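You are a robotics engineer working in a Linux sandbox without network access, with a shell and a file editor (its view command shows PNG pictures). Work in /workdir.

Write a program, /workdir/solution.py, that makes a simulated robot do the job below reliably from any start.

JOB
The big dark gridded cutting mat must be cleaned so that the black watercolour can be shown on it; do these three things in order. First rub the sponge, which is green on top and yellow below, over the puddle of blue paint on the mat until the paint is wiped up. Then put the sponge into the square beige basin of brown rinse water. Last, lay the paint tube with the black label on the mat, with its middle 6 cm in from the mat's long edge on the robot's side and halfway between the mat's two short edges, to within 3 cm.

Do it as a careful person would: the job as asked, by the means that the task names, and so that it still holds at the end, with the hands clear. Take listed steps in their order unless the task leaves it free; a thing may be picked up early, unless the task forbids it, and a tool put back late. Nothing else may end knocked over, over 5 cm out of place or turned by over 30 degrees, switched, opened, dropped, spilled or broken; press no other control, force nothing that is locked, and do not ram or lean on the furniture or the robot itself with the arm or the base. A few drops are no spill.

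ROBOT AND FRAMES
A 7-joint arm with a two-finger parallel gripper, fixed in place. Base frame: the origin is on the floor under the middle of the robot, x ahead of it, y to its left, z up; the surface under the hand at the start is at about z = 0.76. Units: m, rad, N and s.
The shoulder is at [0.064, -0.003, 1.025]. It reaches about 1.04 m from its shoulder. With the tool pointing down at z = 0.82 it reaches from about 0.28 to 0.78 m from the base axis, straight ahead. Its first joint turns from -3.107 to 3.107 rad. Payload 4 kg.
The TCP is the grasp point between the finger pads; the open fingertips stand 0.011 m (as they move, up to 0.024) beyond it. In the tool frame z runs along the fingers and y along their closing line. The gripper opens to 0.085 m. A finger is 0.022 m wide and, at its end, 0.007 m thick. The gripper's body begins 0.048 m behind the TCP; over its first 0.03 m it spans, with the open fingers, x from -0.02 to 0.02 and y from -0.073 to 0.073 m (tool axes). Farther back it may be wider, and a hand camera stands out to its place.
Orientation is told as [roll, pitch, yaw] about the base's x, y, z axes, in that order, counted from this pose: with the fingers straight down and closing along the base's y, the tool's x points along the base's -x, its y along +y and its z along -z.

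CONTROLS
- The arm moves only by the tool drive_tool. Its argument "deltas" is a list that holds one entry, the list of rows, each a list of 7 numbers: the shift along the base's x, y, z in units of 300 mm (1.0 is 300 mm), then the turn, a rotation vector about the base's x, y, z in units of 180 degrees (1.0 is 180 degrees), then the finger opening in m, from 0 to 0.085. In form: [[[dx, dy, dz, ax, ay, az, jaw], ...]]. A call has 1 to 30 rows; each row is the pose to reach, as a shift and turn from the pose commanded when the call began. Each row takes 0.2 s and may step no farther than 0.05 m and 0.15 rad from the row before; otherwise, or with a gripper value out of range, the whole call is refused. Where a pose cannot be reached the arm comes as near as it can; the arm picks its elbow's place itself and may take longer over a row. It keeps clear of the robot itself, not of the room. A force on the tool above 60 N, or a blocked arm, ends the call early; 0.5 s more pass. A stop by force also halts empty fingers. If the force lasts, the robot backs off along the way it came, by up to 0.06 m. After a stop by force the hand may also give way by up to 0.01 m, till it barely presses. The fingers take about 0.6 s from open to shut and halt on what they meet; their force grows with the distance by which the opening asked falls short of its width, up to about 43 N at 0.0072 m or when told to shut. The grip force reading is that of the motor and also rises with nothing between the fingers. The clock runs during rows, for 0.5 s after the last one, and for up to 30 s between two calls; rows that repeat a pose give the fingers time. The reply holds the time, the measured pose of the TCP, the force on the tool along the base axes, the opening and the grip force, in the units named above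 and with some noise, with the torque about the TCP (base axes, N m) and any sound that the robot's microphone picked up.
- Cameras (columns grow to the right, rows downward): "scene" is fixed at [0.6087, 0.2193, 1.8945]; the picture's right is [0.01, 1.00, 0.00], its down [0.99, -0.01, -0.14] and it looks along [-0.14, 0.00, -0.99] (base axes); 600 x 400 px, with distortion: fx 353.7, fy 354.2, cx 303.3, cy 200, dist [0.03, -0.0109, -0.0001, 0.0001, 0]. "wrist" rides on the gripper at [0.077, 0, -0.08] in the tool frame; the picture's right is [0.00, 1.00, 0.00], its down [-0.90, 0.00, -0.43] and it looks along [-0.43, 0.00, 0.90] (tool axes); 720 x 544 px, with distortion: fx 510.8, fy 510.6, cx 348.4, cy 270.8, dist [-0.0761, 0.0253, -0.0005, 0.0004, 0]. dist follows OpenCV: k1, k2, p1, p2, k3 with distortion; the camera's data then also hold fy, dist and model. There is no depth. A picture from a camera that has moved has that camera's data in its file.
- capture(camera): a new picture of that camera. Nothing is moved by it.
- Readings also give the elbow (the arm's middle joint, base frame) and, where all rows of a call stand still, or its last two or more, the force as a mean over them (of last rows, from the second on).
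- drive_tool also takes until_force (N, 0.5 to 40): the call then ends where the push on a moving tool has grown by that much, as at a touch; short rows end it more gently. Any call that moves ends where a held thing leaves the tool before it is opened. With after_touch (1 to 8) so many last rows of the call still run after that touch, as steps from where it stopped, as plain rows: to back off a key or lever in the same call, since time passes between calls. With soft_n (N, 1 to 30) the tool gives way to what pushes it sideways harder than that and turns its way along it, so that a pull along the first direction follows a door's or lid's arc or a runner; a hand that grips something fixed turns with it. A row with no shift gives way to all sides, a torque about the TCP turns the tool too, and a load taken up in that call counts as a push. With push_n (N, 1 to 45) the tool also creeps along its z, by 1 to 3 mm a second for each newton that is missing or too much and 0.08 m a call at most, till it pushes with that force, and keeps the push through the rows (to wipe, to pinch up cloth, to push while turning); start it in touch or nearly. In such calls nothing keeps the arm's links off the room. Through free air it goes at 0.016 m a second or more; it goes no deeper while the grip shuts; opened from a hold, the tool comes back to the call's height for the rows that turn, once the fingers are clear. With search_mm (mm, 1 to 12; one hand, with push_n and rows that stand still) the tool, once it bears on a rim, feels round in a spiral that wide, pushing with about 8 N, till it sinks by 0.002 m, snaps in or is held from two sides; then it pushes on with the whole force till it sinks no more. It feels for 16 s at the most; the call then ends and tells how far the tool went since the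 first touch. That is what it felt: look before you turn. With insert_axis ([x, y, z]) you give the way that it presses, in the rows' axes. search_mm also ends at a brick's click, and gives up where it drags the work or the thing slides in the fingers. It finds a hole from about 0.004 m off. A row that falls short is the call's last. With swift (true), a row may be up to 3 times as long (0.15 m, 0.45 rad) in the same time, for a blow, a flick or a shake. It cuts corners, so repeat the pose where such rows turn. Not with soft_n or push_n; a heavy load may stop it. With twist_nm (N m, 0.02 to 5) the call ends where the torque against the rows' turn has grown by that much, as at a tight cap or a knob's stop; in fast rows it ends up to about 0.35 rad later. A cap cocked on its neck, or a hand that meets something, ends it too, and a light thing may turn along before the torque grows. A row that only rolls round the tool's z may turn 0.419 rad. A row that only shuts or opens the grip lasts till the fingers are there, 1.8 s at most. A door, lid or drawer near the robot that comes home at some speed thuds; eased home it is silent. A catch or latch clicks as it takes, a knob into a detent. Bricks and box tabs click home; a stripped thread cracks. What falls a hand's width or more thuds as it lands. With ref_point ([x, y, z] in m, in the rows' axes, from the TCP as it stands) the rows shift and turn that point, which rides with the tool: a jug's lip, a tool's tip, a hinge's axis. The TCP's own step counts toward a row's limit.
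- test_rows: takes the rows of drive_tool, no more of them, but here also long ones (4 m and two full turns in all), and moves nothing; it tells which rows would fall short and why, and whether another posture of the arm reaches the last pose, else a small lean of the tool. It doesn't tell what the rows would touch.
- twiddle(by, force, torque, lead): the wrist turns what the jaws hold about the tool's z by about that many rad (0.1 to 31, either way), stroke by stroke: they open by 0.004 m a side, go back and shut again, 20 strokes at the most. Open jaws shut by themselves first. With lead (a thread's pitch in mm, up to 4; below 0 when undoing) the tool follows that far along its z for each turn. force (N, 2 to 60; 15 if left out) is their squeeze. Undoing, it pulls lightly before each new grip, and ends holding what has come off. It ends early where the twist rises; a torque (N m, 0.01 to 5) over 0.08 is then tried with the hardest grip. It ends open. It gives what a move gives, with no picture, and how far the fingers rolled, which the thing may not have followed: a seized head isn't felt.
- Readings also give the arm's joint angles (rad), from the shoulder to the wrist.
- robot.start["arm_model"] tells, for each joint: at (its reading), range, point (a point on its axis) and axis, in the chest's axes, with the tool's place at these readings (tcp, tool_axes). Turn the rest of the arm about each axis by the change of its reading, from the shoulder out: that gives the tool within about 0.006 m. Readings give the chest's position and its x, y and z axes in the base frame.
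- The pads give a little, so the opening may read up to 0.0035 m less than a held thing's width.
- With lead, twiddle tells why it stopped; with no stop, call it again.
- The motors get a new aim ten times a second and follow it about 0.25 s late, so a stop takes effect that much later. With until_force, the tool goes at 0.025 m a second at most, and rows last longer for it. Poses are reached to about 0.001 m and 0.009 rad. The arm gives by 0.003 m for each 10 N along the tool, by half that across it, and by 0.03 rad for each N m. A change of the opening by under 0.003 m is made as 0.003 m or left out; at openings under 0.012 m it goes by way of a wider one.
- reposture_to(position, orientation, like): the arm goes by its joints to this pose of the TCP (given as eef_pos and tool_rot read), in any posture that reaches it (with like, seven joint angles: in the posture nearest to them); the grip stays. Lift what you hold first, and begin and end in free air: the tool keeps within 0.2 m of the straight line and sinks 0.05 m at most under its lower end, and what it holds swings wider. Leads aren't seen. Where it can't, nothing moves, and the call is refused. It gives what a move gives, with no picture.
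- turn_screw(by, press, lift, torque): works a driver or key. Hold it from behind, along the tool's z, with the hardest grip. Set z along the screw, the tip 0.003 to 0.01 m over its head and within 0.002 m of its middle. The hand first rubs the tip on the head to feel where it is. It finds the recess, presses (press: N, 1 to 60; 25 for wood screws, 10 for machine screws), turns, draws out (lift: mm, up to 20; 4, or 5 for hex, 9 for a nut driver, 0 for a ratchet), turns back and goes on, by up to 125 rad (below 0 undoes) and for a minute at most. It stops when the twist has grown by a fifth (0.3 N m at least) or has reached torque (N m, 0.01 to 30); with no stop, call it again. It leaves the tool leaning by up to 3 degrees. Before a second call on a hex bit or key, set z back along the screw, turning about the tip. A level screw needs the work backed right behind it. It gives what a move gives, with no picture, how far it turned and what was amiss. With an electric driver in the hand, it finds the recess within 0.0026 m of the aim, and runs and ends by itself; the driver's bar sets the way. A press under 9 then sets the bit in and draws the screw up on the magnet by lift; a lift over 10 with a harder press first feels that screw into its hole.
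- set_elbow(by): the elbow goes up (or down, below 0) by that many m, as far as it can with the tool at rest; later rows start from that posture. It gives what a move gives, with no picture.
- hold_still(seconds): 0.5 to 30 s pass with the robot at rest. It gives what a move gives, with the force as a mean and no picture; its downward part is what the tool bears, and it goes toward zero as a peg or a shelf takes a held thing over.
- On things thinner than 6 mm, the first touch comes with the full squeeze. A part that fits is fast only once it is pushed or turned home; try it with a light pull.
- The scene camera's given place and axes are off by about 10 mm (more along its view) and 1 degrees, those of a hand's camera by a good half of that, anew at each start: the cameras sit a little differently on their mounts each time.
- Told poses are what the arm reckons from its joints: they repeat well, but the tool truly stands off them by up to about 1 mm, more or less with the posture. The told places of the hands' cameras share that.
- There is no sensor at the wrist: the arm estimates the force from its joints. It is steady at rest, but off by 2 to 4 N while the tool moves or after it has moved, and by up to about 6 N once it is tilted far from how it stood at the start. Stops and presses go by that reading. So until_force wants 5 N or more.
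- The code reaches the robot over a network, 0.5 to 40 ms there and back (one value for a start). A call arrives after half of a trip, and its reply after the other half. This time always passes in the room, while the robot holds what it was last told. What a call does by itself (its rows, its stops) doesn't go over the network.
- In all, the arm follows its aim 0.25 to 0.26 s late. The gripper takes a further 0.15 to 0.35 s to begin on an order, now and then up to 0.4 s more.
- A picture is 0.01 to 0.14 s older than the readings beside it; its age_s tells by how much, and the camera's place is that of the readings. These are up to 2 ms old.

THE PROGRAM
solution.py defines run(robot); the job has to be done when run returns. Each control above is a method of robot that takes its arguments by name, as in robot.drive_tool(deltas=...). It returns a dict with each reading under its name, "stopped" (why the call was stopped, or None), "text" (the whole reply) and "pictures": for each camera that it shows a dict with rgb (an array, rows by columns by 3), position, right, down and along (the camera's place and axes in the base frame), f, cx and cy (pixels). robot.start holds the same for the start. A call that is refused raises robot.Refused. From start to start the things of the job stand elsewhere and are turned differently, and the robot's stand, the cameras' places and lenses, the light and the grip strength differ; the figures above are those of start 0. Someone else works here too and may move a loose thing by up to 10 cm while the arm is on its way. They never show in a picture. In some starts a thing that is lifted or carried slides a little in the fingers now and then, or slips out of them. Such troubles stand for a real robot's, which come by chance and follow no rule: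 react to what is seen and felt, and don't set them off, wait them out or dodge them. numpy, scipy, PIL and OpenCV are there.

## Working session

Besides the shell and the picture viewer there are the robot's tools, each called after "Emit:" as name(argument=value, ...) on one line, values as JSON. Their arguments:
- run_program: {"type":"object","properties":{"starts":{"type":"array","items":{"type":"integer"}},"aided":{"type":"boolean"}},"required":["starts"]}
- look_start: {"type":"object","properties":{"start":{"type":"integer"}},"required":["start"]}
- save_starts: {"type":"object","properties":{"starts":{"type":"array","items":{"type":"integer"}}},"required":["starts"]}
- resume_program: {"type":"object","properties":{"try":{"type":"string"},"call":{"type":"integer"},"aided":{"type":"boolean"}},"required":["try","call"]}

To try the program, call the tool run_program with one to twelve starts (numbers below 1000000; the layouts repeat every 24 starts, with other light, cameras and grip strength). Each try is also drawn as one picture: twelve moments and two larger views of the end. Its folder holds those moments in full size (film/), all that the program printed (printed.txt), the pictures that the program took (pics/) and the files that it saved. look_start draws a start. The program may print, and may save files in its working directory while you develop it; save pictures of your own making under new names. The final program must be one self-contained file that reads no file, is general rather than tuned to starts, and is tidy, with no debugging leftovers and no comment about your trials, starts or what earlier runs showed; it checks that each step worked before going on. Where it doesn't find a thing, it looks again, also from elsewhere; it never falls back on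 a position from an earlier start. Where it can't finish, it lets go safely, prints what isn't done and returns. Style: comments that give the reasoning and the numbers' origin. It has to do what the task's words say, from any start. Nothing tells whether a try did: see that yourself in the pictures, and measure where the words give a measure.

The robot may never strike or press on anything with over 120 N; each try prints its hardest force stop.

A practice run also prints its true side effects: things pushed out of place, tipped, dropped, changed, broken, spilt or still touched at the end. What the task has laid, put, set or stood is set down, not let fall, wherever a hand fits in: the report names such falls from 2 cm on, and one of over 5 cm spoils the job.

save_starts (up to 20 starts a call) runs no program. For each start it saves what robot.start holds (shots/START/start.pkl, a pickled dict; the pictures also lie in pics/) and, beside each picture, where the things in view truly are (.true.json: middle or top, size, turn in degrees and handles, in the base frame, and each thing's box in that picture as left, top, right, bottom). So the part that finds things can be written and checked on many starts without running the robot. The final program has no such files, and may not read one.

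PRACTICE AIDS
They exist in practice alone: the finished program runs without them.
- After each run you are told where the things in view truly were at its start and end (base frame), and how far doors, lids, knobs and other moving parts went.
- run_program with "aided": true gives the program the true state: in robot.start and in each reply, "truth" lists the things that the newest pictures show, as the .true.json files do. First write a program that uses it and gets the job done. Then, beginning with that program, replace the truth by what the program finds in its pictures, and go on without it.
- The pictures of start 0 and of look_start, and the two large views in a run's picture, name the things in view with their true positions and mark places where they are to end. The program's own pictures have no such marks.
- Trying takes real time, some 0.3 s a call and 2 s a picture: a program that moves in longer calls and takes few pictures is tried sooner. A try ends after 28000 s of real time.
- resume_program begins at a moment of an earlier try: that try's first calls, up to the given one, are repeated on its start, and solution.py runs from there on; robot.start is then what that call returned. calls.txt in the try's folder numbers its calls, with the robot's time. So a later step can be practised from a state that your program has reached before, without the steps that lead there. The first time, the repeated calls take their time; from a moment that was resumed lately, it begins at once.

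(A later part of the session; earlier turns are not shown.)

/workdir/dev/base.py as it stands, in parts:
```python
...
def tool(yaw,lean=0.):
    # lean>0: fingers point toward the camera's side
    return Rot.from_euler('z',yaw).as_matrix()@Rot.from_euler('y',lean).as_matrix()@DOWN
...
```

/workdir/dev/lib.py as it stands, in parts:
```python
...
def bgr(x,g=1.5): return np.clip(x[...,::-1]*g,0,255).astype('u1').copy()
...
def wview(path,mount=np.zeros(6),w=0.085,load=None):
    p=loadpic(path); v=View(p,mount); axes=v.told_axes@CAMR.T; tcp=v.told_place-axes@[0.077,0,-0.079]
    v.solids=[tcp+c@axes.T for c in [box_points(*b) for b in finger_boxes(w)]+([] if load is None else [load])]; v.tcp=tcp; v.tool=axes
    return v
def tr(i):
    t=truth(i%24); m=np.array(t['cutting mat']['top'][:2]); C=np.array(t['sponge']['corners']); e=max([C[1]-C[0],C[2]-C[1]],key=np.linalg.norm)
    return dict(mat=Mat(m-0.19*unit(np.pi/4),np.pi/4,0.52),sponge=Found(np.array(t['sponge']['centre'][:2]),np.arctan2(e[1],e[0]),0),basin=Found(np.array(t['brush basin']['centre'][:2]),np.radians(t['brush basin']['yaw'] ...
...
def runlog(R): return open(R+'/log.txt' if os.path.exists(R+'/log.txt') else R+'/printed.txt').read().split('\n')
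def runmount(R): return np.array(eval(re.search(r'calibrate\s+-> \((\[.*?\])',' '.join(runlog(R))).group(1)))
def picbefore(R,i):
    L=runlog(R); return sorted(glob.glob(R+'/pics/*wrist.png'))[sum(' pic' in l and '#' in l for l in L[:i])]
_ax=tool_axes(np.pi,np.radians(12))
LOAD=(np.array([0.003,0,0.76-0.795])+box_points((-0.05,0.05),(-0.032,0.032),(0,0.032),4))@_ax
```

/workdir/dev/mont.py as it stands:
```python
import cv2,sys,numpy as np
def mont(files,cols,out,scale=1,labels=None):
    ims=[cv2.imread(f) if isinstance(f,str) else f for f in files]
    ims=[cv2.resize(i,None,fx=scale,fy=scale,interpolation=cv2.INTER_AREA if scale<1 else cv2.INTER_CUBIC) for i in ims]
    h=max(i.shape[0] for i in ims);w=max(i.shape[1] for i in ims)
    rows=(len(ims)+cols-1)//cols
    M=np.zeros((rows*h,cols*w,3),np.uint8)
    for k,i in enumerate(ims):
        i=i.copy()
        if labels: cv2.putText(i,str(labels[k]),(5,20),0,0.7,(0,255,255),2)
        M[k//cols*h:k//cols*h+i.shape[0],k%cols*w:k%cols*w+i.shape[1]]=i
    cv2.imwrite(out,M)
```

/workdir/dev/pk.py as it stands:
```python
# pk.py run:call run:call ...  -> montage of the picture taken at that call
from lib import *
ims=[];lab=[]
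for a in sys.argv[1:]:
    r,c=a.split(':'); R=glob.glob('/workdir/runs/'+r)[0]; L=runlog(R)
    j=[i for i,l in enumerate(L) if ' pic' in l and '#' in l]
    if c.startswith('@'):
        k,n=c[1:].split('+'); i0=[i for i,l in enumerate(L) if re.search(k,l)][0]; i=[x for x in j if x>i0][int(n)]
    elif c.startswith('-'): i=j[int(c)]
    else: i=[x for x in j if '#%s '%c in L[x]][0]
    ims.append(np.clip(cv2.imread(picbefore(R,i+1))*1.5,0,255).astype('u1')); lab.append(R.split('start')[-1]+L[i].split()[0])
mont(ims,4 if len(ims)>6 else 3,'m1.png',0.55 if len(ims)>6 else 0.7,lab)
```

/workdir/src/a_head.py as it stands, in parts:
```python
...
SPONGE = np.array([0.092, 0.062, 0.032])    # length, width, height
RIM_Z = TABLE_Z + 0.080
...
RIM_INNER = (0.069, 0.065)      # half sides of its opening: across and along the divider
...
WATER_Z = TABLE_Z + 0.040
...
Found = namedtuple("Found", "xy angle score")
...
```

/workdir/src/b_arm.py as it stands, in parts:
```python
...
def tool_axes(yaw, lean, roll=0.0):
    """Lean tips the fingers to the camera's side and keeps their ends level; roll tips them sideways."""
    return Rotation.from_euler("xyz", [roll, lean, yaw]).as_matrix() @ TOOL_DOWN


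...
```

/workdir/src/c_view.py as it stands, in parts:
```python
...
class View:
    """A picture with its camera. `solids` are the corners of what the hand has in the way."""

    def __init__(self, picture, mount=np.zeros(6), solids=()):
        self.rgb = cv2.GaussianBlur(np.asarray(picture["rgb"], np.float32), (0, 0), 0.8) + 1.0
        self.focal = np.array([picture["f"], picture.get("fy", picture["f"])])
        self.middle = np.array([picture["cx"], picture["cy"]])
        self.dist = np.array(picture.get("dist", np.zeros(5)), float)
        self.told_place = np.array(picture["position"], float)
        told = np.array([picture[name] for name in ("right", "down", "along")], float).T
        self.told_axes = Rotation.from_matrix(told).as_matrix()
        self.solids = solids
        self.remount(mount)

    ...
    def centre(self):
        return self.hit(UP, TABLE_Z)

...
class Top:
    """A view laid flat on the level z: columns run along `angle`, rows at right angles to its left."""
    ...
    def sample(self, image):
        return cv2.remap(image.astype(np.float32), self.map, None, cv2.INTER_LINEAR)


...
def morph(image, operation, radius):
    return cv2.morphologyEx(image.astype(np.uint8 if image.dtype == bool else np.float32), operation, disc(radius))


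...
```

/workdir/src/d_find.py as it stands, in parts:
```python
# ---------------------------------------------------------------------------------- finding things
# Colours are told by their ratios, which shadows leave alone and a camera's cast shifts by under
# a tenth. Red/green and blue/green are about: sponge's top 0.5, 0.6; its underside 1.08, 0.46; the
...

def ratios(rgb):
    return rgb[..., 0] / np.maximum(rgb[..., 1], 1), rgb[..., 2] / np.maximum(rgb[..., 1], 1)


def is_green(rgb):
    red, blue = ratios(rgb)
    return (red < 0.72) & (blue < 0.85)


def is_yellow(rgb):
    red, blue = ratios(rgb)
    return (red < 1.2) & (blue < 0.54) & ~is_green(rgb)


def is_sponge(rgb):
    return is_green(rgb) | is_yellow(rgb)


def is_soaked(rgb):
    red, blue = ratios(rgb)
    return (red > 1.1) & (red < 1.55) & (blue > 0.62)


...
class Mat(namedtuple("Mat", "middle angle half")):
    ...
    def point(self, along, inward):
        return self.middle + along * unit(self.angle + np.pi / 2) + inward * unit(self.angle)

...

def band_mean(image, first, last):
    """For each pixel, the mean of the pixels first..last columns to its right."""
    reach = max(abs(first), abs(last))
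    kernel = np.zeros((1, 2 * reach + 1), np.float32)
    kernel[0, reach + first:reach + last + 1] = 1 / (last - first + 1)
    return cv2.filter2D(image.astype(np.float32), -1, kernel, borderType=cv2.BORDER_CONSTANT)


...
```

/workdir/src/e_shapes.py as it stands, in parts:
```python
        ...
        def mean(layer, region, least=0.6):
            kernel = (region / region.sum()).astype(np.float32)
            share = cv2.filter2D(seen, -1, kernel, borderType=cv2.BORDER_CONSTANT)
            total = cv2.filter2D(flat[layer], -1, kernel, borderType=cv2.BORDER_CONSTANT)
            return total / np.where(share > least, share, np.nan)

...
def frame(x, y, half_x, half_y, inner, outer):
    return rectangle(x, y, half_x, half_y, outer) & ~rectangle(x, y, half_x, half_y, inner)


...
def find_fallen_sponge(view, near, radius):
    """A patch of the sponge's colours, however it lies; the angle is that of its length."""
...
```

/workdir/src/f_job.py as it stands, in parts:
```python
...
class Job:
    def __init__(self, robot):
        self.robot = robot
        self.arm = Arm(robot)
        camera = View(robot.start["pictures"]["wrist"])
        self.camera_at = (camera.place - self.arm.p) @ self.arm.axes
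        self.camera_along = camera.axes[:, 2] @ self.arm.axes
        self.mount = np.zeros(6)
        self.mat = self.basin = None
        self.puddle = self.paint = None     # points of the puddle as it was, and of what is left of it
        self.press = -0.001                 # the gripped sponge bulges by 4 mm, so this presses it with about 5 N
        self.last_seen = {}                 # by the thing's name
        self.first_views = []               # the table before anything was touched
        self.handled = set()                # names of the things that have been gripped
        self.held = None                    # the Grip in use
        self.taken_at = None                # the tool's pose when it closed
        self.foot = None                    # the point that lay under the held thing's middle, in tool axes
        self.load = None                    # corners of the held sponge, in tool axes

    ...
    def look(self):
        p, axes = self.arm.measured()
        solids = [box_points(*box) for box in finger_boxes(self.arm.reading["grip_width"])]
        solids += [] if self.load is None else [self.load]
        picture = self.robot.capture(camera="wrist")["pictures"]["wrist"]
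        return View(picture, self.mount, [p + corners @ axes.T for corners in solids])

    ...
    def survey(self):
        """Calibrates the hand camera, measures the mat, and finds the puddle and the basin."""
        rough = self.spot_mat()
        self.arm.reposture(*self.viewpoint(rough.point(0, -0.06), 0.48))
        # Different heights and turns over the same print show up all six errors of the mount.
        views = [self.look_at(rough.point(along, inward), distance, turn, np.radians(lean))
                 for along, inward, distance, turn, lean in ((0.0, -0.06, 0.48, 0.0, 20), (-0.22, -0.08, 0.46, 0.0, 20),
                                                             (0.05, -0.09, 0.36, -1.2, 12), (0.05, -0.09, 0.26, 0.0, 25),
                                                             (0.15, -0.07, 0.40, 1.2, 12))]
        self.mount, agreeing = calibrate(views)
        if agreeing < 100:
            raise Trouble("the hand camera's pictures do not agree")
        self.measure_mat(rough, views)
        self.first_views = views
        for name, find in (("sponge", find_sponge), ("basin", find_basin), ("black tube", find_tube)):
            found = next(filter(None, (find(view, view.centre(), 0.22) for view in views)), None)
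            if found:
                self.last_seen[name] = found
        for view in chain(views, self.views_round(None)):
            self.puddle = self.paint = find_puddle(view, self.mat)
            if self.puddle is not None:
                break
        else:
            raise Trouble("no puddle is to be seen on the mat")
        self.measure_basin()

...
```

Emit:
run_program(starts=[96,97,98,99,100,101,102,103,104,105], aided=true)

```text
start 96: the program ran to its end; ended at 86 s after 43 calls; force stops 0; side effects: none; picture: runs/033_start96/film.png
truly, at the start (base frame, m): sponge middle [0.403, 0.352, 0.776]; brush basin middle [0.493, 0.179, 0.8], turned 140.0 degrees; black paint tube middle [0.316, 0.429, 0.764], turned -45.0 degrees; cutting mat top [0.601, 0.531, 0.762], turned -45.0 degrees; white paint tube middle [0.249, 0.507, 0.764], turned -25.0 degrees; tube cap middle [0.341, 0.455, 0.768], turned -45.0 degrees; tube cap middle [0.264, 0.54, 0.768], turned -25.0 degrees
truly, at the end (base frame, m): sponge middle [0.514, 0.164, 0.79]; brush basin middle [0.493, 0.179, 0.8], turned 140.0 degrees; cutting mat top [0.601, 0.531, 0.762], turned -45.0 degrees; watercolour set lid middle [0.82, 0.219, 0.779], turned to -0.0 degrees (shut 0.0, open 184.0); pocket watercolour set middle [0.82, 0.22, 0.768], turned -41.0 degrees
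truly, parts that move: watercolour set lid turns from 0 (shut) to 184 (open) degrees: -0 at the start, -0 to -0 on the way, -0 at the end
FAKE drop ([0.0237, -0.0075], 0.4165)
FAKE drop now
retry: rinse the sponge does not stay in the fingers
Done: paint wiped up, sponge in the basin, black tube on the mat.

start 97: the program ran to its end; ended at 82 s after 43 calls; force stops 0; side effects: none; picture: runs/033_start97/film.png
truly, at the start (base frame, m): sponge middle [0.561, 0.299, 0.776]; brush basin middle [0.704, 0.145, 0.8], turned 137.0 degrees; black paint tube middle [0.387, 0.5, 0.764], turned -45.0 degrees; cutting mat top [0.672, 0.601, 0.762], turned -45.0 degrees; white paint tube middle [0.319, 0.578, 0.764], turned -25.0 degrees
truly, at the end (base frame, m): sponge middle [0.725, 0.131, 0.79]; brush basin middle [0.704, 0.145, 0.8], turned 137.0 degrees; black paint tube middle [0.387, 0.5, 0.764], turned -45.0 degrees; cutting mat top [0.672, 0.601, 0.762], turned -45.0 degrees; watercolour set lid middle [0.891, 0.29, 0.779], turned to -0.0 degrees (shut 0.0, open 184.0); pocket watercolour set middle [0.891, 0.29, 0.768], turned -41.0 degrees; empty half pan middle [0.94, 0.184, 0.767], turned -63.0 degrees; empty half pan middle [0.976, 0.22, 0.767], turned -33.0 degrees
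truly, parts that move: watercolour set lid turns from 0 (shut) to 184 (open) degrees: -0 at the start, -0 to -0 on the way, -0 at the end
FAKE drop ([-0.0009, 0.0003], 0.0990)
FAKE drop now
retry: rinse the sponge does not stay in the fingers
Done: paint wiped up, sponge in the basin, black tube on the mat.

start 98: the program ran to its end; ended at 107 s after 55 calls; force stops 0; side effects: none; picture: runs/033_start98/film.png
truly, at the start (base frame, m): sponge middle [0.42, 0.275, 0.776]; brush basin middle [0.757, 0.08, 0.8], turned 61.0 degrees; black paint tube middle [0.387, 0.5, 0.764], turned -45.0 degrees; cutting mat top [0.672, 0.601, 0.762], turned -45.0 degrees
truly, at the end (base frame, m): sponge middle [0.75, 0.061, 0.808]; brush basin middle [0.757, 0.08, 0.8], turned 61.0 degrees; black paint tube middle [0.387, 0.5, 0.764], turned -45.0 degrees; cutting mat top [0.672, 0.601, 0.762], turned -45.0 degrees; empty half pan middle [0.94, 0.184, 0.767], turned -63.0 degrees; watercolour set lid middle [0.891, 0.29, 0.779], turned to -0.0 degrees (shut 0.0, open 184.0); empty half pan middle [0.976, 0.22, 0.767], turned -33.0 degrees; blue paint tube middle [1.041, 0.098, 0.764], turned -51.0 degrees; red paint tube middle [1.069, 0.053, 0.764], turned -42.0 degrees; tube cap middle [1.069, 0.121, 0.768], turned -51.0 degrees
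truly, parts that move: watercolour set lid turns from 0 (shut) to 184 (open) degrees: -0 at the start, -0 to -0 on the way, -0 at the end
FAKE drop ([0.0486, 0.0025], 0.4793)
FAKE drop now
retry: rinse the sponge does not stay in the fingers
retry: right_sponge the sponge has caught on top of the basin
Done: paint wiped up, sponge in the basin, black tube on the mat.

start 99: the program ran to its end; ended at 117 s after 55 calls; force stops 0; side effects: none; picture: runs/033_start99/film.png
truly, at the start (base frame, m): sponge middle [0.544, 0.296, 0.776]; brush basin middle [0.675, 0.145, 0.8], turned -20.0 degrees; black paint tube middle [0.387, 0.5, 0.764], turned -45.0 degrees; cutting mat top [0.672, 0.601, 0.762], turned -45.0 degrees
truly, at the end (base frame, m): sponge middle [0.655, 0.163, 0.79]; brush basin middle [0.675, 0.145, 0.8], turned -20.0 degrees; black paint tube middle [0.387, 0.5, 0.764], turned -45.0 degrees; cutting mat top [0.672, 0.601, 0.762], turned -45.0 degrees; watercolour set lid middle [0.891, 0.29, 0.779], turned to -0.0 degrees (shut 0.0, open 184.0); pocket watercolour set middle [0.891, 0.29, 0.768], turned -41.0 degrees; empty half pan middle [0.94, 0.184, 0.767], turned -63.0 degrees; empty half pan middle [0.976, 0.22, 0.767], turned -33.0 degrees
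truly, parts that move: watercolour set lid turns from 0 (shut) to 184 (open) degrees: -0 at the start, -0 to -0 on the way, -0 at the end
FAKE drop ([-0.0537, 0.0459], 0.2978)
FAKE drop now
retry: rinse the sponge does not stay in the fingers
retry: right_sponge the sponge has caught on top of the basin
Done: paint wiped up, sponge in the basin, black tube on the mat.

start 100: the program ran to its end; ended at 120 s after 65 calls; force stops 0; side effects: none; picture: runs/033_start100/film.png
truly, at the start (base frame, m): sponge middle [0.325, 0.323, 0.776]; brush basin middle [0.493, 0.128, 0.8], turned 12.0 degrees; black paint tube middle [0.316, 0.429, 0.764], turned -45.0 degrees; cutting mat top [0.601, 0.531, 0.762], turned -45.0 degrees; white paint tube middle [0.249, 0.507, 0.764], turned -25.0 degrees
truly, at the end (base frame, m): sponge middle [0.472, 0.123, 0.789]; brush basin middle [0.493, 0.128, 0.8], turned 12.0 degrees; black paint tube middle [0.316, 0.429, 0.764], turned -45.0 degrees; cutting mat top [0.601, 0.531, 0.762], turned -45.0 degrees; watercolour set lid middle [0.82, 0.219, 0.779], turned to -0.0 degrees (shut 0.0, open 184.0)
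truly, parts that move: watercolour set lid turns from 0 (shut) to 184 (open) degrees: -0 at the start, -0 to -0 on the way, -0 at the end
FAKE drop ([0.0843, 0.0533], -0.4772)
FAKE drop now
retry: rinse the sponge does not stay in the fingers
Done: paint wiped up, sponge in the basin, black tube on the mat.

start 101: the program ran to its end; ended at 85 s after 43 calls; force stops 0; side effects: none; picture: runs/033_start101/film.png
truly, at the start (base frame, m): sponge middle [0.464, 0.289, 0.776]; brush basin middle [0.591, 0.075, 0.8], turned 70.0 degrees; black paint tube middle [0.351, 0.394, 0.764], turned -45.0 degrees; cutting mat top [0.636, 0.495, 0.762], turned -45.0 degrees
truly, at the end (base frame, m): sponge middle [0.594, 0.044, 0.79]; brush basin middle [0.591, 0.075, 0.8], turned 70.0 degrees; black paint tube middle [0.351, 0.394, 0.764], turned -45.0 degrees; cutting mat top [0.636, 0.495, 0.762], turned -45.0 degrees; watercolour set lid middle [0.855, 0.184, 0.779], turned to -0.0 degrees (shut 0.0, open 184.0); pocket watercolour set middle [0.856, 0.184, 0.768], turned -41.0 degrees; empty half pan middle [0.905, 0.078, 0.767], turned -63.0 degrees; empty half pan middle [0.94, 0.114, 0.767], turned -33.0 degrees
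truly, parts that move: watercolour set lid turns from 0 (shut) to 184 (open) degrees: -0 at the start, -0 to -0 on the way, -0 at the end
FAKE drop ([-0.004, -0.0209], 0.4774)
FAKE drop now
retry: rinse the sponge does not stay in the fingers
Done: paint wiped up, sponge in the basin, black tube on the mat.

start 102: the program ran to its end; ended at 120 s after 65 calls; force stops 0; side effects: none; picture: runs/033_start102/film.png
truly, at the start (base frame, m): sponge middle [0.368, 0.22, 0.776]; brush basin middle [0.576, 0.211, 0.8], turned 44.0 degrees; black paint tube middle [0.387, 0.429, 0.764], turned -45.0 degrees; cutting mat top [0.672, 0.531, 0.762], turned -45.0 degrees
truly, at the end (base frame, m): sponge middle [0.559, 0.199, 0.789]; brush basin middle [0.576, 0.211, 0.8], turned 44.0 degrees; black paint tube middle [0.387, 0.429, 0.764], turned -45.0 degrees; cutting mat top [0.672, 0.531, 0.762], turned -45.0 degrees; watercolour set lid middle [0.891, 0.219, 0.779], turned to -0.0 degrees (shut 0.0, open 184.0); pocket watercolour set middle [0.891, 0.22, 0.768], turned -41.0 degrees
truly, parts that move: watercolour set lid turns from 0 (shut) to 184 (open) degrees: -0 at the start, -0 to -0 on the way, -0 at the end
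FAKE drop ([0.0458, -0.0708], -0.5522)
FAKE drop now
retry: rinse the sponge does not stay in the fingers
Done: paint wiped up, sponge in the basin, black tube on the mat.

start 103: the program ran to its end; ended at 91 s after 43 calls; force stops 0; side effects: none; picture: runs/033_start103/film.png
truly, at the start (base frame, m): sponge middle [0.249, 0.303, 0.776]; brush basin middle [0.61, 0.083, 0.8], turned -93.0 degrees; black paint tube middle [0.316, 0.429, 0.764], turned -45.0 degrees; cutting mat top [0.601, 0.531, 0.762], turned -45.0 degrees; white paint tube middle [0.249, 0.507, 0.764], turned -25.0 degrees; tube cap middle [0.341, 0.455, 0.768], turned -45.0 degrees; tube cap middle [0.264, 0.54, 0.768], turned -25.0 degrees
truly, at the end (base frame, m): sponge middle [0.58, -0.033, 0.793]; brush basin middle [0.61, 0.083, 0.8], turned -93.0 degrees; black paint tube middle [0.316, 0.429, 0.764], turned -45.0 degrees; cutting mat top [0.601, 0.531, 0.762], turned -45.0 degrees; watercolour set lid middle [0.82, 0.219, 0.779], turned to -0.0 degrees (shut 0.0, open 184.0); empty half pan middle [0.87, 0.113, 0.767], turned -63.0 degrees; pocket watercolour set middle [0.82, 0.22, 0.768], turned -41.0 degrees; empty half pan middle [0.905, 0.149, 0.767], turned -33.0 degrees; blue paint tube middle [0.97, 0.027, 0.764], turned -51.0 degrees
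truly, parts that move: watercolour set lid turns from 0 (shut) to 184 (open) degrees: -0 at the start, -0 to -0 on the way, -0 at the end
FAKE drop ([-0.027, -0.0856], -0.0261)
FAKE drop now
retry: rinse the sponge does not stay in the fingers
Done: paint wiped up, sponge in the basin, black tube on the mat.

start 104: the program ran to its end; ended at 126 s after 66 calls; force stops 0; side effects: none; picture: runs/033_start104/film.png
truly, at the start (base frame, m): sponge middle [0.435, 0.36, 0.776]; brush basin middle [0.506, 0.06, 0.8], turned -151.0 degrees; black paint tube middle [0.316, 0.429, 0.764], turned -45.0 degrees; cutting mat top [0.601, 0.531, 0.762], turned -45.0 degrees
truly, at the end (base frame, m): sponge middle [0.525, 0.073, 0.79]; brush basin middle [0.506, 0.06, 0.8], turned -151.0 degrees; black paint tube middle [0.316, 0.429, 0.764], turned -45.0 degrees; cutting mat top [0.601, 0.531, 0.762], turned -45.0 degrees
truly, parts that move: watercolour set lid turns from 0 (shut) to 184 (open) degrees: -0 at the start, -0 to -0 on the way, -0 at the end
FAKE drop ([-0.0241, 0.083], 0.2952)
FAKE drop now
retry: rinse the sponge does not stay in the fingers
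Done: paint wiped up, sponge in the basin, black tube on the mat.

start 105: the program ran to its end; ended at 116 s after 65 calls; force stops 0; side effects: sponge on the floor; picture: runs/033_start105/film.png
truly, at the start (base frame, m): sponge middle [0.538, 0.313, 0.776]; brush basin middle [0.681, 0.169, 0.8], turned -132.0 degrees; black paint tube middle [0.351, 0.535, 0.764], turned -45.0 degrees; cutting mat top [0.636, 0.637, 0.762], turned -45.0 degrees; white paint tube middle [0.284, 0.614, 0.764], turned -25.0 degrees
truly, at the end (base frame, m): brush basin middle [0.681, 0.169, 0.8], turned -132.0 degrees; black paint tube middle [0.351, 0.535, 0.764], turned -45.0 degrees; cutting mat top [0.636, 0.637, 0.762], turned -45.0 degrees; tube cap middle [0.299, 0.646, 0.768], turned -25.0 degrees; white paint tube middle [0.284, 0.614, 0.764], turned -25.0 degrees; tube cap middle [0.377, 0.561, 0.768], turned -45.0 degrees
truly, parts that move: watercolour set lid turns from 0 (shut) to 184 (open) degrees: -0 at the start, -0 to -0 on the way, -0 at the end
FAKE drop ([-0.0818, -0.0368], -0.0262)
FAKE drop now
retry: rinse the sponge does not stay in the fingers
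retry: right_sponge the sponge is nowhere to be seen
Stopped, as the sponge is nowhere to be seen. Not done: putting the sponge into the basin.
```

```bash
cd /workdir/dev && sed -n '/drop now/,$p' ../runs/033_start103/log.txt | cut -c1-170; python3 pk.py 033_start103:-1 033_start98:-1 "033_start98:@drop now+0" "033_start99:@drop now+0" "033_start104:@drop now+0" "033_start102:@drop now+0"; grep -h "seat\|find_sponge" ../runs/033_start10[024]/log.txt | cut -c1-120 | tail -40
```

```text
FAKE drop now
  #39 drive(3) t84 [0.5798, -0.0019, 0.9102] F[2.2, -2.6, -1.1] w0.0851/0.1 {sponge [0.58, -0.033, 0.793] 0.825}
  #40 drive(3) t86 [0.5798, -0.0019, 0.9102] F[2.2, -2.7, -1.1] w0.0472/0.1
  RETRY the sponge does not stay in the fingers
> rinse 
  #41 drive(3) t88 [0.5798, -0.0017, 0.9104] F[2.2, -2.7, -1.1] w0.0851/0.0
  > measure_basin 
    #42 drive(14) t91 [0.6082, 0.0476, 1.0177] F[0.9, 0.6, -1.9] w0.0851/0.0
    #43 pic
    find_basin [0.6101, 0.0837] 0.0500 -> F(0.6094 0.0844 87 s0.97)  [1.1s]
    find_divider F(0.6094 0.0844 87 s0.97) -> -1.6232  [0.0s]
  measure_basin  -> V  [1.1s]
  sponge_in_basin F(0.6094 0.0844 -93 s0.97) -> True  [0.0s]
  sponge_is_in  -> True  [1.1s]
> let_go 
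  find_sponge [0.4223, 0.3485] 0.2200 -> F(0.3269 0.3223 33 s0.93)  [0.6s]
    find_sponge [0.3269, 0.3223] 0.0500 -> F(0.3257 0.3230 33 s0.91)  [0.3s]
    find_sponge [0.3257, 0.323] 0.0150 -> F(0.3264 0.3230 33 s0.91)  [0.3s]
  seat foot [-6, 0, 35]
    seat foot [-5, 0, 35]
  seat foot [-5, 0, 35]
  seat foot [-6, 0, 35]
  seat foot [-5, 0, 35]
    find_sponge [0.676, 0.1981] 0.0300 -> F(0.6779 0.1981 159 s0.80)  [0.7s]
    find_sponge [0.676, 0.1981] 0.0500 -> F(0.6779 0.1981 159 s0.81)  [0.7s]
    find_sponge [0.6779, 0.1981] 0.0150 -> F(0.6779 0.1988 160 s0.85)  [0.6s]
  seat foot [-4, 0, 35]
  seat foot [-5, 0, 35]
  find_sponge [0.471, 0.3622] 0.2200 -> F(0.3690 0.2216 36 s0.88)  [0.6s]
    find_sponge [0.369, 0.2216] 0.0500 -> F(0.3683 0.2216 36 s0.91)  [0.4s]
    find_sponge [0.3683, 0.2216] 0.0150 -> F(0.3690 0.2216 36 s0.91)  [0.4s]
  seat foot [-5, 0, 35]
    seat foot [-4, 0, 35]
  seat foot [-4, 0, 35]
  seat foot [-4, 0, 35]
  seat foot [-4, 0, 35]
    find_sponge [0.6757, 0.0484] 0.0300 -> F(0.6764 0.0477 120 s0.91)  [0.7s]
    find_sponge [0.6757, 0.0484] 0.0500 -> F(0.6764 0.0477 120 s0.91)  [0.8s]
    find_sponge [0.6764, 0.0477] 0.0150 -> F(0.6764 0.0470 120 s0.90)  [0.7s]
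  seat foot [-3, 0, 35]
  seat foot [-3, 0, 35]
  find_sponge [0.4576, 0.3465] 0.2200 -> F(0.4355 0.3603 163 s0.93)  [0.5s]
    find_sponge [0.4355, 0.3603] 0.0500 -> F(0.4355 0.3603 163 s0.91)  [0.4s]
    find_sponge [0.4355, 0.3603] 0.0150 -> F(0.4355 0.3603 163 s0.90)  [0.4s]
  seat foot [-5, 0, 35]
    seat foot [-6, 0, 35]
  seat foot [-5, 0, 35]
  seat foot [-5, 0, 35]
  seat foot [-6, 0, 35]
    find_sponge [0.4064, 0.2059] 0.0300 -> F(0.4045 0.2071 153 s0.91)  [0.7s]
    find_sponge [0.4064, 0.2059] 0.0500 -> F(0.4045 0.2071 153 s0.91)  [0.8s]
    find_sponge [0.4045, 0.2071] 0.0150 -> F(0.4052 0.2071 153 s0.91)  [0.7s]
  seat foot [-5, 0, 35]
  seat foot [-5, 0, 35]
```

View /workdir/dev/m1.png

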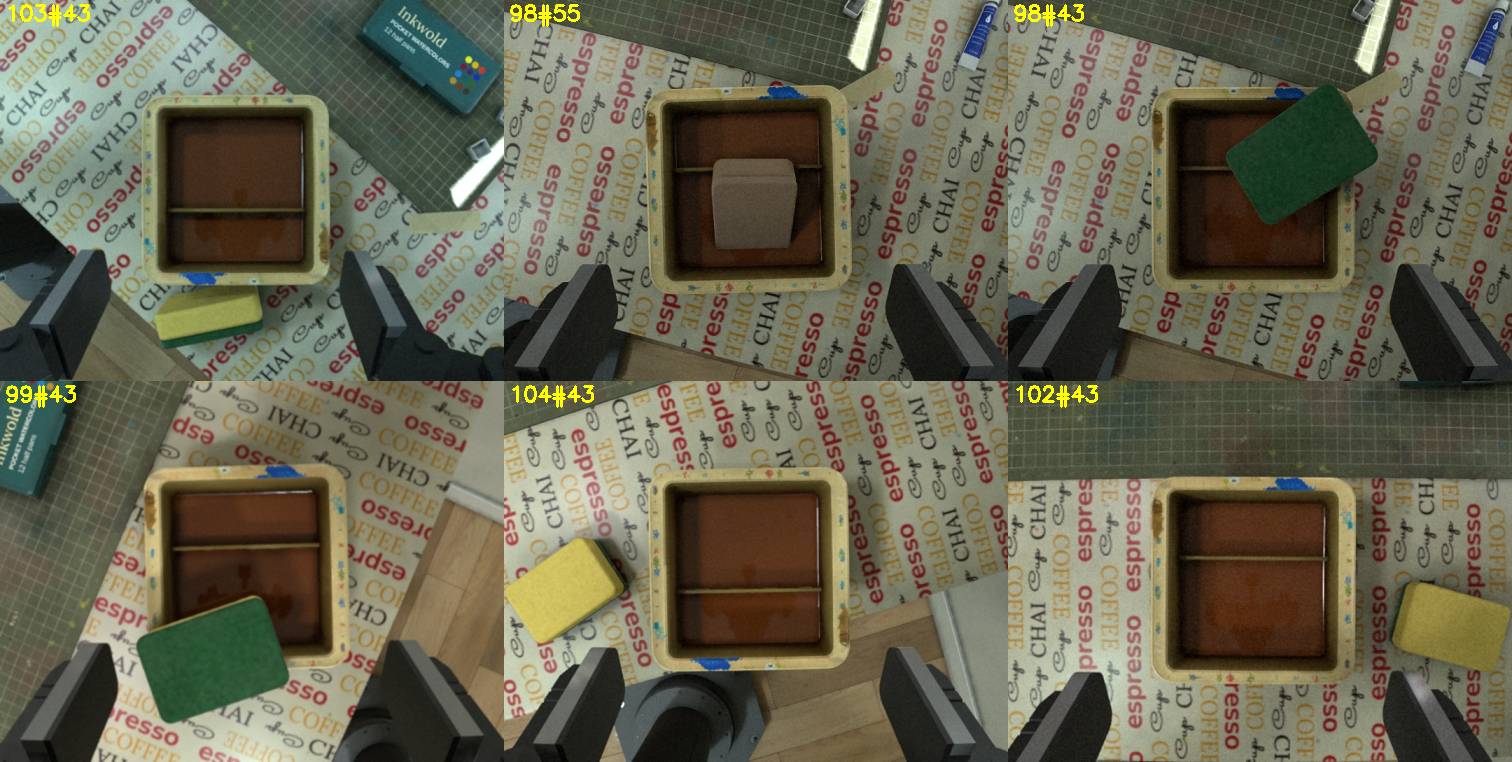

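```bash
cd /workdir/dev && cat > t_wet.py <<'E'
from lib import *
out=[];ims=[];lab=[]
for R in sorted(glob.glob('/workdir/runs/02[3-7]*')+glob.glob('/workdir/runs/03[2-9]*')):
    if not os.path.exists(R+'/log.txt'): continue
    L=runlog(R)
    try: m=runmount(R)
    except Exception: continue
    rows=[]
    for i,l in enumerate(L):
        g=re.search(r'(find_divider|sponge_in_basin) F\((\S+) (\S+) (\S+) ',l)
        if not g: continue
        if g.group(1)=='find_divider' and rows: continue
        v=wview(picbefore(R,i),m); b=Found(np.array([float(g.group(2)),float(g.group(3))]),np.radians(float(g.group(4))),0)
        rim=Top(v,b.xy,0.08,0.001,RIM_Z,b.angle); rc=np.median(rim.sample(v.rgb)[frame(rim.x,rim.y,0.07,0.07,0.001,0.007)],0)
        top=Top(v,b.xy,0.06,0.001,WATER_Z+0.01,b.angle); im=top.sample(v.rgb)
        n=im/rc; red=n[...,0]/n[...,1]; blue=n[...,2]/n[...,1]
        def best(x): return morph(cv2.medianBlur(x.astype('f4'),5),cv2.MORPH_OPEN,13).max()
        rows.append('%s[r%.2f b%.2f br%.2f g%.2f]'%('E' if g.group(1)=='find_divider' else l.split('-> ')[1][0],-best(-red),best(blue),best(blue/red),best(n[...,1])))
    print(R.split('/')[-1][:3],R.split('start')[-1],' '.join(rows))
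E
python3 t_wet.py
```

```text
023 35 E[r1.53 b0.77 br0.51 g0.34]
023 36 E[r1.63 b0.78 br0.49 g0.27] T[r1.18 b1.08 br0.93 g0.51]
023 37 E[r1.53 b0.76 br0.52 g0.32] T[r1.07 b1.05 br0.98 g0.59]
023 48 E[r1.67 b0.76 br0.43 g0.33] T[r1.16 b1.12 br0.97 g0.58]
023 49 E[r1.46 b0.83 br0.58 g0.33] T[r1.15 b1.11 br0.98 g0.56]
023 50 E[r1.51 b0.86 br0.59 g0.32] T[r1.06 b1.17 br1.10 g0.99]
023 51 E[r1.56 b0.76 br0.48 g0.32] T[r1.07 b1.16 br1.07 g0.80]
023 52 E[r1.56 b0.78 br0.51 g0.30] T[r1.16 b1.10 br0.97 g0.55]
026 1008 E[r1.56 b0.83 br0.53 g0.37] T[r1.14 b1.12 br0.99 g0.59]
026 1009 E[r1.44 b0.85 br0.61 g0.34] T[r1.14 b1.11 br0.98 g0.57]
026 1010 E[r1.56 b0.80 br0.53 g0.31] T[r1.17 b1.11 br0.96 g0.57]
026 1011 E[r1.52 b0.82 br0.55 g0.34] T[r1.14 b1.12 br0.99 g0.58]
026 1012 E[r1.47 b0.82 br0.56 g0.31] T[r1.15 b1.11 br0.97 g0.56]
026 1013 E[r1.58 b0.78 br0.49 g0.28] T[r1.15 b1.12 br0.98 g0.57]
026 500022 E[r1.44 b0.79 br0.57 g0.30] T[r1.16 b1.12 br0.98 g0.60]
026 500023 E[r1.53 b0.84 br0.53 g0.30] T[r1.17 b1.08 br0.93 g0.51]
026 500024 E[r1.55 b0.83 br0.55 g0.32] T[r1.14 b1.11 br0.98 g0.61]
026 500025 E[r1.52 b0.79 br0.53 g0.32] T[r1.15 b1.12 br0.98 g0.59]
026 500026 E[r1.48 b0.85 br0.58 g0.30] T[r1.14 b1.09 br0.96 g0.58]
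026 500027 E[r1.59 b0.79 br0.50 g0.34] T[r1.15 b1.11 br0.97 g0.57]
027 72 E[r1.53 b0.85 br0.56 g0.38]
027 73 E[r1.47 b0.82 br0.56 g0.32] T[r1.15 b1.11 br0.97 g0.56]
027 74 E[r1.50 b0.81 br0.56 g0.31] F[r1.50 b0.85 br0.57 g0.31]
027 75 E[r1.61 b0.78 br0.48 g0.32] F[r1.58 b0.78 br0.49 g0.32] T[r1.16 b1.12 br0.98 g0.57]
027 76 E[r1.49 b0.80 br0.52 g0.31] T[r1.17 b1.12 br0.97 g0.56]
027 77 E[r1.42 b0.87 br0.60 g0.31]
027 78 E[r1.46 b0.85 br0.58 g0.32] T[r1.15 b1.14 br1.00 g0.58]
027 79 E[r1.54 b0.81 br0.52 g0.30] F[r1.55 b0.82 br0.53 g0.31] T[r1.16 b1.10 br0.95 g0.52]
032 72 E[r1.53 b0.83 br0.54 g0.38] F[r1.51 b0.85 br0.56 g0.38] T[r1.16 b1.11 br0.96 g0.63]
032 74 E[r1.50 b0.82 br0.55 g0.31] F[r1.48 b0.87 br0.59 g0.31]
032 76 E[r1.55 b0.81 br0.55 g0.31] F[r1.57 b0.78 br0.51 g0.31] T[r1.16 b1.11 br0.97 g0.55]
032 77 E[r1.45 b0.85 br0.59 g0.30]
032 78 E[r1.52 b0.84 br0.56 g0.31] F[r1.46 b0.84 br0.57 g0.31] T[r1.15 b1.14 br1.00 g0.57]
032 79 E[r1.54 b0.82 br0.53 g0.30] F[r1.51 b0.82 br0.53 g0.31] T[r1.15 b1.09 br0.96 g0.52]
033 100 E[r1.62 b0.78 br0.50 g0.30] F[r1.54 b0.81 br0.53 g0.31] T[r1.09 b1.04 br0.97 g0.59]
033 101 E[r1.48 b0.82 br0.56 g0.29] T[r1.15 b1.10 br0.96 g0.55]
033 102 E[r1.55 b0.85 br0.59 g0.31] F[r1.47 b0.84 br0.59 g0.31] T[r1.08 b1.07 br0.99 g0.61]
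033 103 E[r1.47 b0.87 br0.59 g0.31] T[r1.46 b0.84 br0.60 g0.30]
033 104 E[r1.51 b0.83 br0.56 g0.31] F[r1.44 b0.88 br0.62 g0.33] T[r1.09 b1.06 br0.98 g0.59]
033 105 E[r1.51 b0.82 br0.55 g0.31] F[r1.52 b0.82 br0.54 g0.31]
033 96 E[r1.55 b0.81 br0.53 g0.35] T[r1.16 b1.11 br0.96 g0.62]
033 97 E[r1.50 b0.80 br0.54 g0.34] T[r1.09 b1.04 br0.96 g0.61]
033 98 E[r1.48 b0.84 br0.58 g0.30] F[r0.43 b0.85 br1.92 g0.47] T[r1.11 b1.11 br1.01 g0.56]
033 99 E[r1.50 b0.84 br0.56 g0.31] F[r0.46 b0.85 br1.83 g0.58] T[r1.08 b1.06 br0.98 g0.61]
```

```bash
cd /workdir/dev && cat > t_cast.py <<'E'
from lib import *
A=[]
for R in sorted(glob.glob('/workdir/runs/02[3-7]*')+glob.glob('/workdir/runs/033*')):
    if not os.path.exists(R+'/log.txt'): continue
    L=runlog(R); s=int(R.split('start')[-1])
    try: m=runmount(R)
    except Exception: continue
    i=[i for i,l in enumerate(L) if 'find_divider F' in l][0]; g=re.search(r'F\((\S+) (\S+) (\S+) ',L[i])
    v=wview(picbefore(R,i),m); b=Found(np.array([float(g.group(1)),float(g.group(2))]),np.radians(float(g.group(3))),0)
    rim=Top(v,b.xy,0.08,0.001,RIM_Z,b.angle); rc=np.median(rim.sample(v.rgb)[frame(rim.x,rim.y,0.07,0.07,0.001,0.007)],0)
    v0=wview(sorted(glob.glob(R+'/pics/*wrist.png'))[1],m); t=tr(s)
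    mat=np.median(Top(v0,t['mat'].point(-0.05,0.07),0.05,0.002).sample(v0.rgb).reshape(-1,3),0)
    sp=np.median(Top(v0,t['sponge'].xy,0.02,0.002,0.792).sample(v0.rgb).reshape(-1,3),0)
    A.append([*ratios(rc),rc[1],*ratios(mat),*ratios(sp)])
A=np.array(A); np.set_printoptions(precision=2,suppress=True,linewidth=150)
print('rim r,b,G mat r,b sponge r,b'); print(A.min(0)); print(np.median(A,0)); print(A.max(0))
N=A[:,3:]/A[:,[0,1,0,1]]*np.median(A[:,[0,1,0,1]],0); print(N.min(0),N.max(0))
print(np.sort(A[:,1]))
for r,xy,z in (('033_start103',(0.58,-0.028),0.822),('033_start104',(0.4045,0.2071),0.792),('033_start102',(0.6764,0.0477),0.792),('033_start100',(0.6779,0.1981),0.792),('032_start74',(0.758,0.206),0.822)):
    R='/workdir/runs/'+r; L=runlog(R); i=[i for i,l in enumerate(L) if 'sponge_in_basin' in l][0]; v=wview(picbefore(R,i),runmount(R))
    top=Top(v,np.array(xy),0.004,0.001,z); g=re.search(r'F\((\S+) (\S+) (\S+) ',L[i]); b=Found(np.array([float(g.group(1)),float(g.group(2))]),np.radians(float(g.group(3))),0)
    rim=Top(v,b.xy,0.08,0.001,RIM_Z,b.angle); rc=np.median(rim.sample(v.rgb)[frame(rim.x,rim.y,0.07,0.07,0.001,0.007)],0)
    print(r,np.array(ratios(np.median(top.sample(v.rgb).reshape(-1,3),0))),np.array(ratios(rc)))
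E
python3 t_cast.py
```

```text
rim r,b,G mat r,b sponge r,b
[ 0.95  0.67 78.62  0.81  0.73  0.43  0.56]
[ 1.09  0.7  99.39  0.94  0.77  0.49  0.61]
[  1.14   0.76 145.05   0.99   0.85   0.55   0.68]
[0.93 0.75 0.47 0.57] [0.98 0.79 0.54 0.64]
[0.67 0.68 0.68 0.68 0.68 0.69 0.69 0.69 0.69 0.69 0.69 0.7  0.7  0.7  0.7  0.7  0.7  0.7  0.7  0.7  0.7  0.71 0.71 0.71 0.71 0.71 0.71 0.71 0.71
 0.71 0.72 0.72 0.72 0.73 0.73 0.73 0.73 0.76]
033_start103 [0.96 0.53] [0.96 0.76]
033_start104 [1.08 0.51] [1.06 0.7 ]
033_start102 [1.1  0.47] [1.09 0.7 ]
033_start100 [0. 0.] [1.14 0.69]
032_start74 [1.09 0.5 ] [1.07 0.71]
```

```bash
cd /workdir/dev && cat > t_cast.py <<'E'
from lib import *
MAT_COLOUR=np.array([0.95,1,0.77])
def colour_cast(view, mat):
    top = Top(view, mat.point(0, 0.07), (0.06, 0.2), 0.002, angle=mat.angle)
    colour = np.median(top.sample(view.rgb)[top.seen], 0)
    return colour / colour[1] / MAT_COLOUR
A={k:[] for k in 'cast rim water wet green cloth paint'.split()}
for R in sorted(glob.glob('/workdir/runs/02[3-7]*')+glob.glob('/workdir/runs/033*')):
    if not os.path.exists(R+'/log.txt'): continue
    L=runlog(R); s=int(R.split('start')[-1])
    try: m=runmount(R)
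    except Exception: continue
    v0=wview(sorted(glob.glob(R+'/pics/*wrist.png'))[1],m); t=tr(s); c=colour_cast(v0,t['mat']); A['cast'].append(c[[0,2]]); v0.rgb=v0.rgb/c
    def at_line(i):
        g=re.search(r'F\((\S+) (\S+) (\S+) ',L[i]); v=wview(picbefore(R,i),m); v.rgb=v.rgb/c
        return v,Found(np.array([float(g.group(1)),float(g.group(2))]),np.radians(float(g.group(3))),0)
    def extreme(v,b):
        red,blue=ratios(Top(v,b.xy,0.06,0.001,WATER_Z+0.01,b.angle).sample(v.rgb))
        def best(x): return morph(cv2.medianBlur(x.astype('f4'),5),cv2.MORPH_OPEN,13).max()
        return -best(-red),best(blue)
    v,b=at_line([i for i,l in enumerate(L) if 'find_divider F' in l][0])
    rim=Top(v,b.xy,0.08,0.001,RIM_Z,b.angle); A['rim'].append(ratios(np.median(rim.sample(v.rgb)[frame(rim.x,rim.y,0.07,0.07,0.001,0.007)],0)))
    A['water'].append(extreme(v,b))
    j=[i for i,l in enumerate(L) if 'sponge_in_basin' in l and 'True' in l]
    if j and s!=103: A['wet'].append(extreme(*at_line(j[-1])))
    A['green'].append(ratios(np.median(Top(v0,t['sponge'].xy,0.02,0.002,0.792).sample(v0.rgb).reshape(-1,3),0)))
    A['paint'].append(ratios(np.median(Top(v0,t['mat'].point(0.11,0.05),0.012,0.002).sample(v0.rgb).reshape(-1,3),0)))
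    A['cloth'].append(ratios(np.percentile(Top(v0,t['mat'].point(0.0,-0.04),0.025,0.002).sample(v0.rgb).reshape(-1,3),75,axis=0)))
np.set_printoptions(precision=2,suppress=True,linewidth=150)
for k,a in A.items(): a=np.array(a); print(k,a.min(0),np.median(a,0),a.max(0))
E
python3 t_cast.py
```

```text
cast [0.86 0.95] [1.   1.01] [1.05 1.1 ]
rim [1.05 0.68] [1.09 0.7 ] [1.11 0.72]
water [1.55 0.53] [1.64 0.57] [1.8  0.62]
wet [1.15 0.72] [1.25 0.78] [1.28 0.82]
green [0.46 0.58] [0.5  0.61] [0.52 0.63]
cloth [0.52 0.62] [1.01 0.85] [1.15 0.87]
paint [0.63 2.07] [0.66 2.27] [0.74 2.4 ]
```

```bash
cd /workdir && python3 - <<'E'
def sub(f,a,b,n=1):
    s=open(f).read(); assert s.count(a)>=1,(f,a); assert n==0 or s.count(a)==n,(f,a,s.count(a)); open(f,'w').write(s.replace(a,b))
def between(f,a,b,new):
    s=open(f).read(); i=s.index(a); j=s.index(b,i); open(f,'w').write(s[:i]+new+s[j:])
C,D,Ee,F='src/c_view.py','src/d_find.py','src/e_shapes.py','src/f_job.py'
between(D,'# Colours are told','def ratios','''# Colours are told by their ratios, which shadows leave alone. With the camera's cast taken out,
# red/green and blue/green are, to about 0.04: sponge's top 0.5, 0.61; its underside 1.09, 0.49; the
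# sponge once the rinse water has dyed it 1.23, 0.78; cloth 1.02, 0.85; basin 1.09, 0.70; water over
# 1.55, under 0.62; paint 0.66, over 2. The limits lie between these.

MAT_COLOUR = np.array([0.95, 1.0, 0.77])


''')
sub(D,"return (red < 1.2) & (blue < 0.54) & ~is_green(rgb)","return (red < 1.25) & (blue < 0.58) & ~is_green(rgb)")
sub(D,"return (red > 1.1) & (red < 1.55) & (blue > 0.62)","return (red > 1.11) & (red < 1.42) & (blue > 0.67)")
sub(D,'''def band_mean(''','''def colour_cast(view, mat):
    """How the light and the camera tint things, from the colour that they give the mat."""
    top = Top(view, mat.point(0, 0.07), (0.06, 0.2), 0.002, angle=mat.angle)
    colour = np.median(top.sample(view.rgb)[top.seen], 0)
    return colour / colour[1] / MAT_COLOUR


def band_mean(''')
sub(C,"def __init__(self, picture, mount=np.zeros(6), solids=()):","def __init__(self, picture, mount=np.zeros(6), cast=1.0, solids=()):")
sub(C,'self.rgb = cv2.GaussianBlur(np.asarray(picture["rgb"], np.float32), (0, 0), 0.8) + 1.0','self.rgb = (cv2.GaussianBlur(np.asarray(picture["rgb"], np.float32), (0, 0), 0.8) + 1) / np.float32(cast)')
sub(F,"self.mount = np.zeros(6)\n","self.mount, self.cast = np.zeros(6), np.ones(3)\n")
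sub(F,"View(picture, self.mount, [p","View(picture, self.mount, self.cast, [p")
sub(F,'''        self.first_views = views
''','''        self.cast, self.first_views = colour_cast(views[0], self.mat), views
        for view in views:
            view.rgb /= self.cast
''')
E
cat > dev/t_wet.py <<'E'
from lib import *
for R in sorted(glob.glob('/workdir/runs/02[3-7]*')+glob.glob('/workdir/runs/03[2-9]*')):
    if not os.path.exists(R+'/log.txt'): continue
    L=runlog(R); s=int(R.split('start')[-1])
    try: m=runmount(R)
    except Exception: continue
    v0=wview(sorted(glob.glob(R+'/pics/*wrist.png'))[1],m); c=colour_cast(v0,tr(s)['mat']); rows=[]
    for i,l in enumerate(L):
        g=re.search(r'(find_divider|sponge_in_basin) F\((\S+) (\S+) (\S+) ',l)
        if 'sponge_clings' in l:
            v=wview(picbefore(R,i),m); v.rgb/=c; ax0=tool_axes(np.pi,np.radians(12)); p0=np.array([0,0,0.795])
            v.place,v.axes=p0+ax0@v.tool.T@(v.place-v.tcp),ax0@v.tool.T@v.axes; top=Top(v,p0[:2],0.09,0.001,p0[2]-0.007,0)
            sp=top.sample(is_sponge(v.rgb)|is_soaked(v.rgb)); rows.append('cling%s:%.3f'%(l.split('-> ')[1][0],sp[(abs(top.x-0.02)<0.01)&(abs(top.y)<0.036)].mean()*0.072))
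        if not g or (g.group(1)=='find_divider' and rows): continue
        v=wview(picbefore(R,i),m); v.rgb/=c; b=Found(np.array([float(g.group(2)),float(g.group(3))]),np.radians(float(g.group(4))),0)
        top = Top(v, b.xy, RIM_INNER, 0.001, WATER_Z + 0.01, b.angle); so = morph((top.sample(is_soaked(v.rgb)) > 0.5) & top.seen, cv2.MORPH_OPEN, 6)
        f=find_fallen_sponge(v,v.centre(),0.2)
        rows.append('%s%.2f%s'%('E' if g.group(1)=='find_divider' else l.split('-> ')[1][0],so.sum()*1e-6/SPONGE[0]/SPONGE[1],'' if f is None else '(dry@%.2f)'%np.linalg.norm(f.xy-b.xy)))
    print(R.split('/')[-1][:3],s,' '.join(rows),end=' | ')
E
cd dev; python3 t_wet.py
```

```text
023 35 E0.00 | 023 36 E0.00 T1.01 | 023 37 E0.00 T1.05 | 023 48 E0.00(dry@0.16) T1.02 | 023 49 E0.00 T1.02 | 023 50 E0.00 T1.08 | 023 51 E0.00(dry@0.16) T0.84 | 023 52 E0.00 T1.03 | 026 1008 E0.00(dry@0.16) clingF:0.059 T1.04 | 026 1009 E0.00 clingF:0.059 T1.01 | 026 1010 E0.00 clingF:0.054 T1.03 | 026 1011 E0.00(dry@0.17) clingF:0.057 T1.04 | 026 1012 E0.00 clingF:0.055 T1.06 | 026 1013 E0.00 clingF:0.053 T1.03 | 026 500022 E0.00 clingF:0.052 T1.01 | 026 500023 E0.00 clingF:0.055 T1.03 | 026 500024 E0.00 clingF:0.057 T1.04 | 026 500025 E0.00(dry@0.17) clingF:0.057 T1.02 | 026 500026 E0.00 clingF:0.059 T1.01 | 026 500027 E0.00 clingF:0.060 T1.03 | 027 72 E0.00(dry@0.17) | 027 73 E0.00 clingF:0.061 T1.03 | 027 74 E0.00 F0.00(dry@0.17) | 027 75 E0.00(dry@0.16) F0.00 clingF:0.056 T1.03 | 027 76 E0.00 clingF:0.054 T1.03 | 027 77 E0.00 | 027 78 E0.00 clingF:0.052 T1.02 | 027 79 E0.00 F0.00 clingF:0.056 T1.04 | 032 72 E0.00(dry@0.17) F0.00 clingF:0.060 T1.07 | 032 74 E0.00 F0.00(dry@0.12) | 032 76 E0.00 F0.00 clingF:0.053 T1.02 | 032 77 E0.00 | 032 78 E0.00 F0.00 clingF:0.054 T1.02 | 032 79 E0.00 F0.00(dry@0.17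) clingF:0.054 T1.04 | 033 100 E0.00 F0.00(dry@0.15) clingF:0.055 T0.96 | 033 101 E0.00 T1.01 | 033 102 E0.00 F0.00(dry@0.17) clingF:0.053 T0.95 | 033 103 E0.00 T0.00(dry@0.11) | 033 104 E0.00 F0.00(dry@0.16) clingT:0.058 T0.98 | 033 105 E0.00(dry@0.18) F0.00 | 033 96 E0.00(dry@0.16) T1.03 | 033 97 E0.00 T0.97 | 033 98 E0.00 F0.00(dry@0.05) T0.92 | 033 99 E0.00(dry@0.16) F0.00(dry@0.08) T0.94 | 
```

```bash
cd /workdir/dev && cat > t_cl.py <<'E'
from lib import *
ims=[];lab=[];o=[]
for R in sorted(glob.glob('/workdir/runs/02[4-7]*')+glob.glob('/workdir/runs/03[2-9]*')):
    if not os.path.exists(R+'/log.txt'): continue
    L=runlog(R); s=int(R.split('start')[-1])
    try: m=runmount(R)
    except Exception: continue
    v0=wview(sorted(glob.glob(R+'/pics/*wrist.png'))[1],m); c=colour_cast(v0,tr(s)['mat'])
    for i,l in enumerate(L):
        if 'sponge_clings' in l:
            v=wview(picbefore(R,i),m); v.rgb/=c; ax0=tool_axes(np.pi,np.radians(12)); p0=np.array([0,0,0.795])
            v.place,v.axes=p0+ax0@v.tool.T@(v.place-v.tcp),ax0@v.tool.T@v.axes; top=Top(v,p0[:2],0.06,0.0005,p0[2]-0.007,0)
            w=(abs(top.x-0.02)<0.01)&(abs(top.y)<0.036); red,blue=ratios(v.rgb)
            o.append((s,*[round(float(top.sample(x)[w].mean()*72)) for x in (is_green(v.rgb),is_yellow(v.rgb),is_soaked(v.rgb))]))
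            if s in (1008,1013,104,102,73):
                a=bgr(top.sample(v.rgb)); b=np.dstack([top.sample(f(v.rgb))*200+w*55 for f in (is_soaked,is_green,is_yellow)]).astype('u1'); ims+=[a,b]; lab+=[str(s),'']
print(o); mont(ims,6,'m1.png',1.0,lab)
E
python3 t_cl.py; ls ../runs/024*/pics ../runs/025*/pics; cat ../runs/024*/printed.txt | head
```

```text
[(1008, 0, 13, 46), (1009, 0, 13, 46), (1010, 0, 9, 45), (1011, 0, 12, 46), (1012, 0, 10, 44), (1013, 0, 7, 45), (500022, 0, 6, 45), (500023, 0, 9, 45), (500024, 0, 12, 44), (500025, 0, 11, 45), (500026, 0, 12, 46), (500027, 0, 13, 46), (73, 0, 14, 46), (75, 0, 10, 47), (76, 0, 11, 44), (78, 0, 6, 45), (79, 0, 7, 49), (72, 0, 13, 46), (76, 0, 9, 43), (78, 0, 8, 46), (79, 0, 7, 48), (100, 0, 11, 44), (102, 0, 8, 44), (104, 0, 12, 45)]
../runs/024_start50/pics:
057_wrist.json
057_wrist.png

../runs/025_start51/pics:
061_wrist.json
061_wrist.png
down z0.853 [0.7, -1.2, 2.0] 0.0483 4.3 sp -0.024 -0.002 0.828 [0.757, 0.08] 61.0 
open z0.854 [-0.2, -1.0, 2.4] 0.0853 0.0 sp -0.021 -0.000 0.798 [0.757, 0.08] 61.0 
up z0.865 [0.0, -0.7, 0.1] 0.0853 0.0 sp -0.021 -0.000 0.796 [0.757, 0.08] 61.0 
up z0.884 [0.2, -1.0, 0.4] 0.0853 0.0 sp -0.021 -0.000 0.795 [0.757, 0.08] 61.0 
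```

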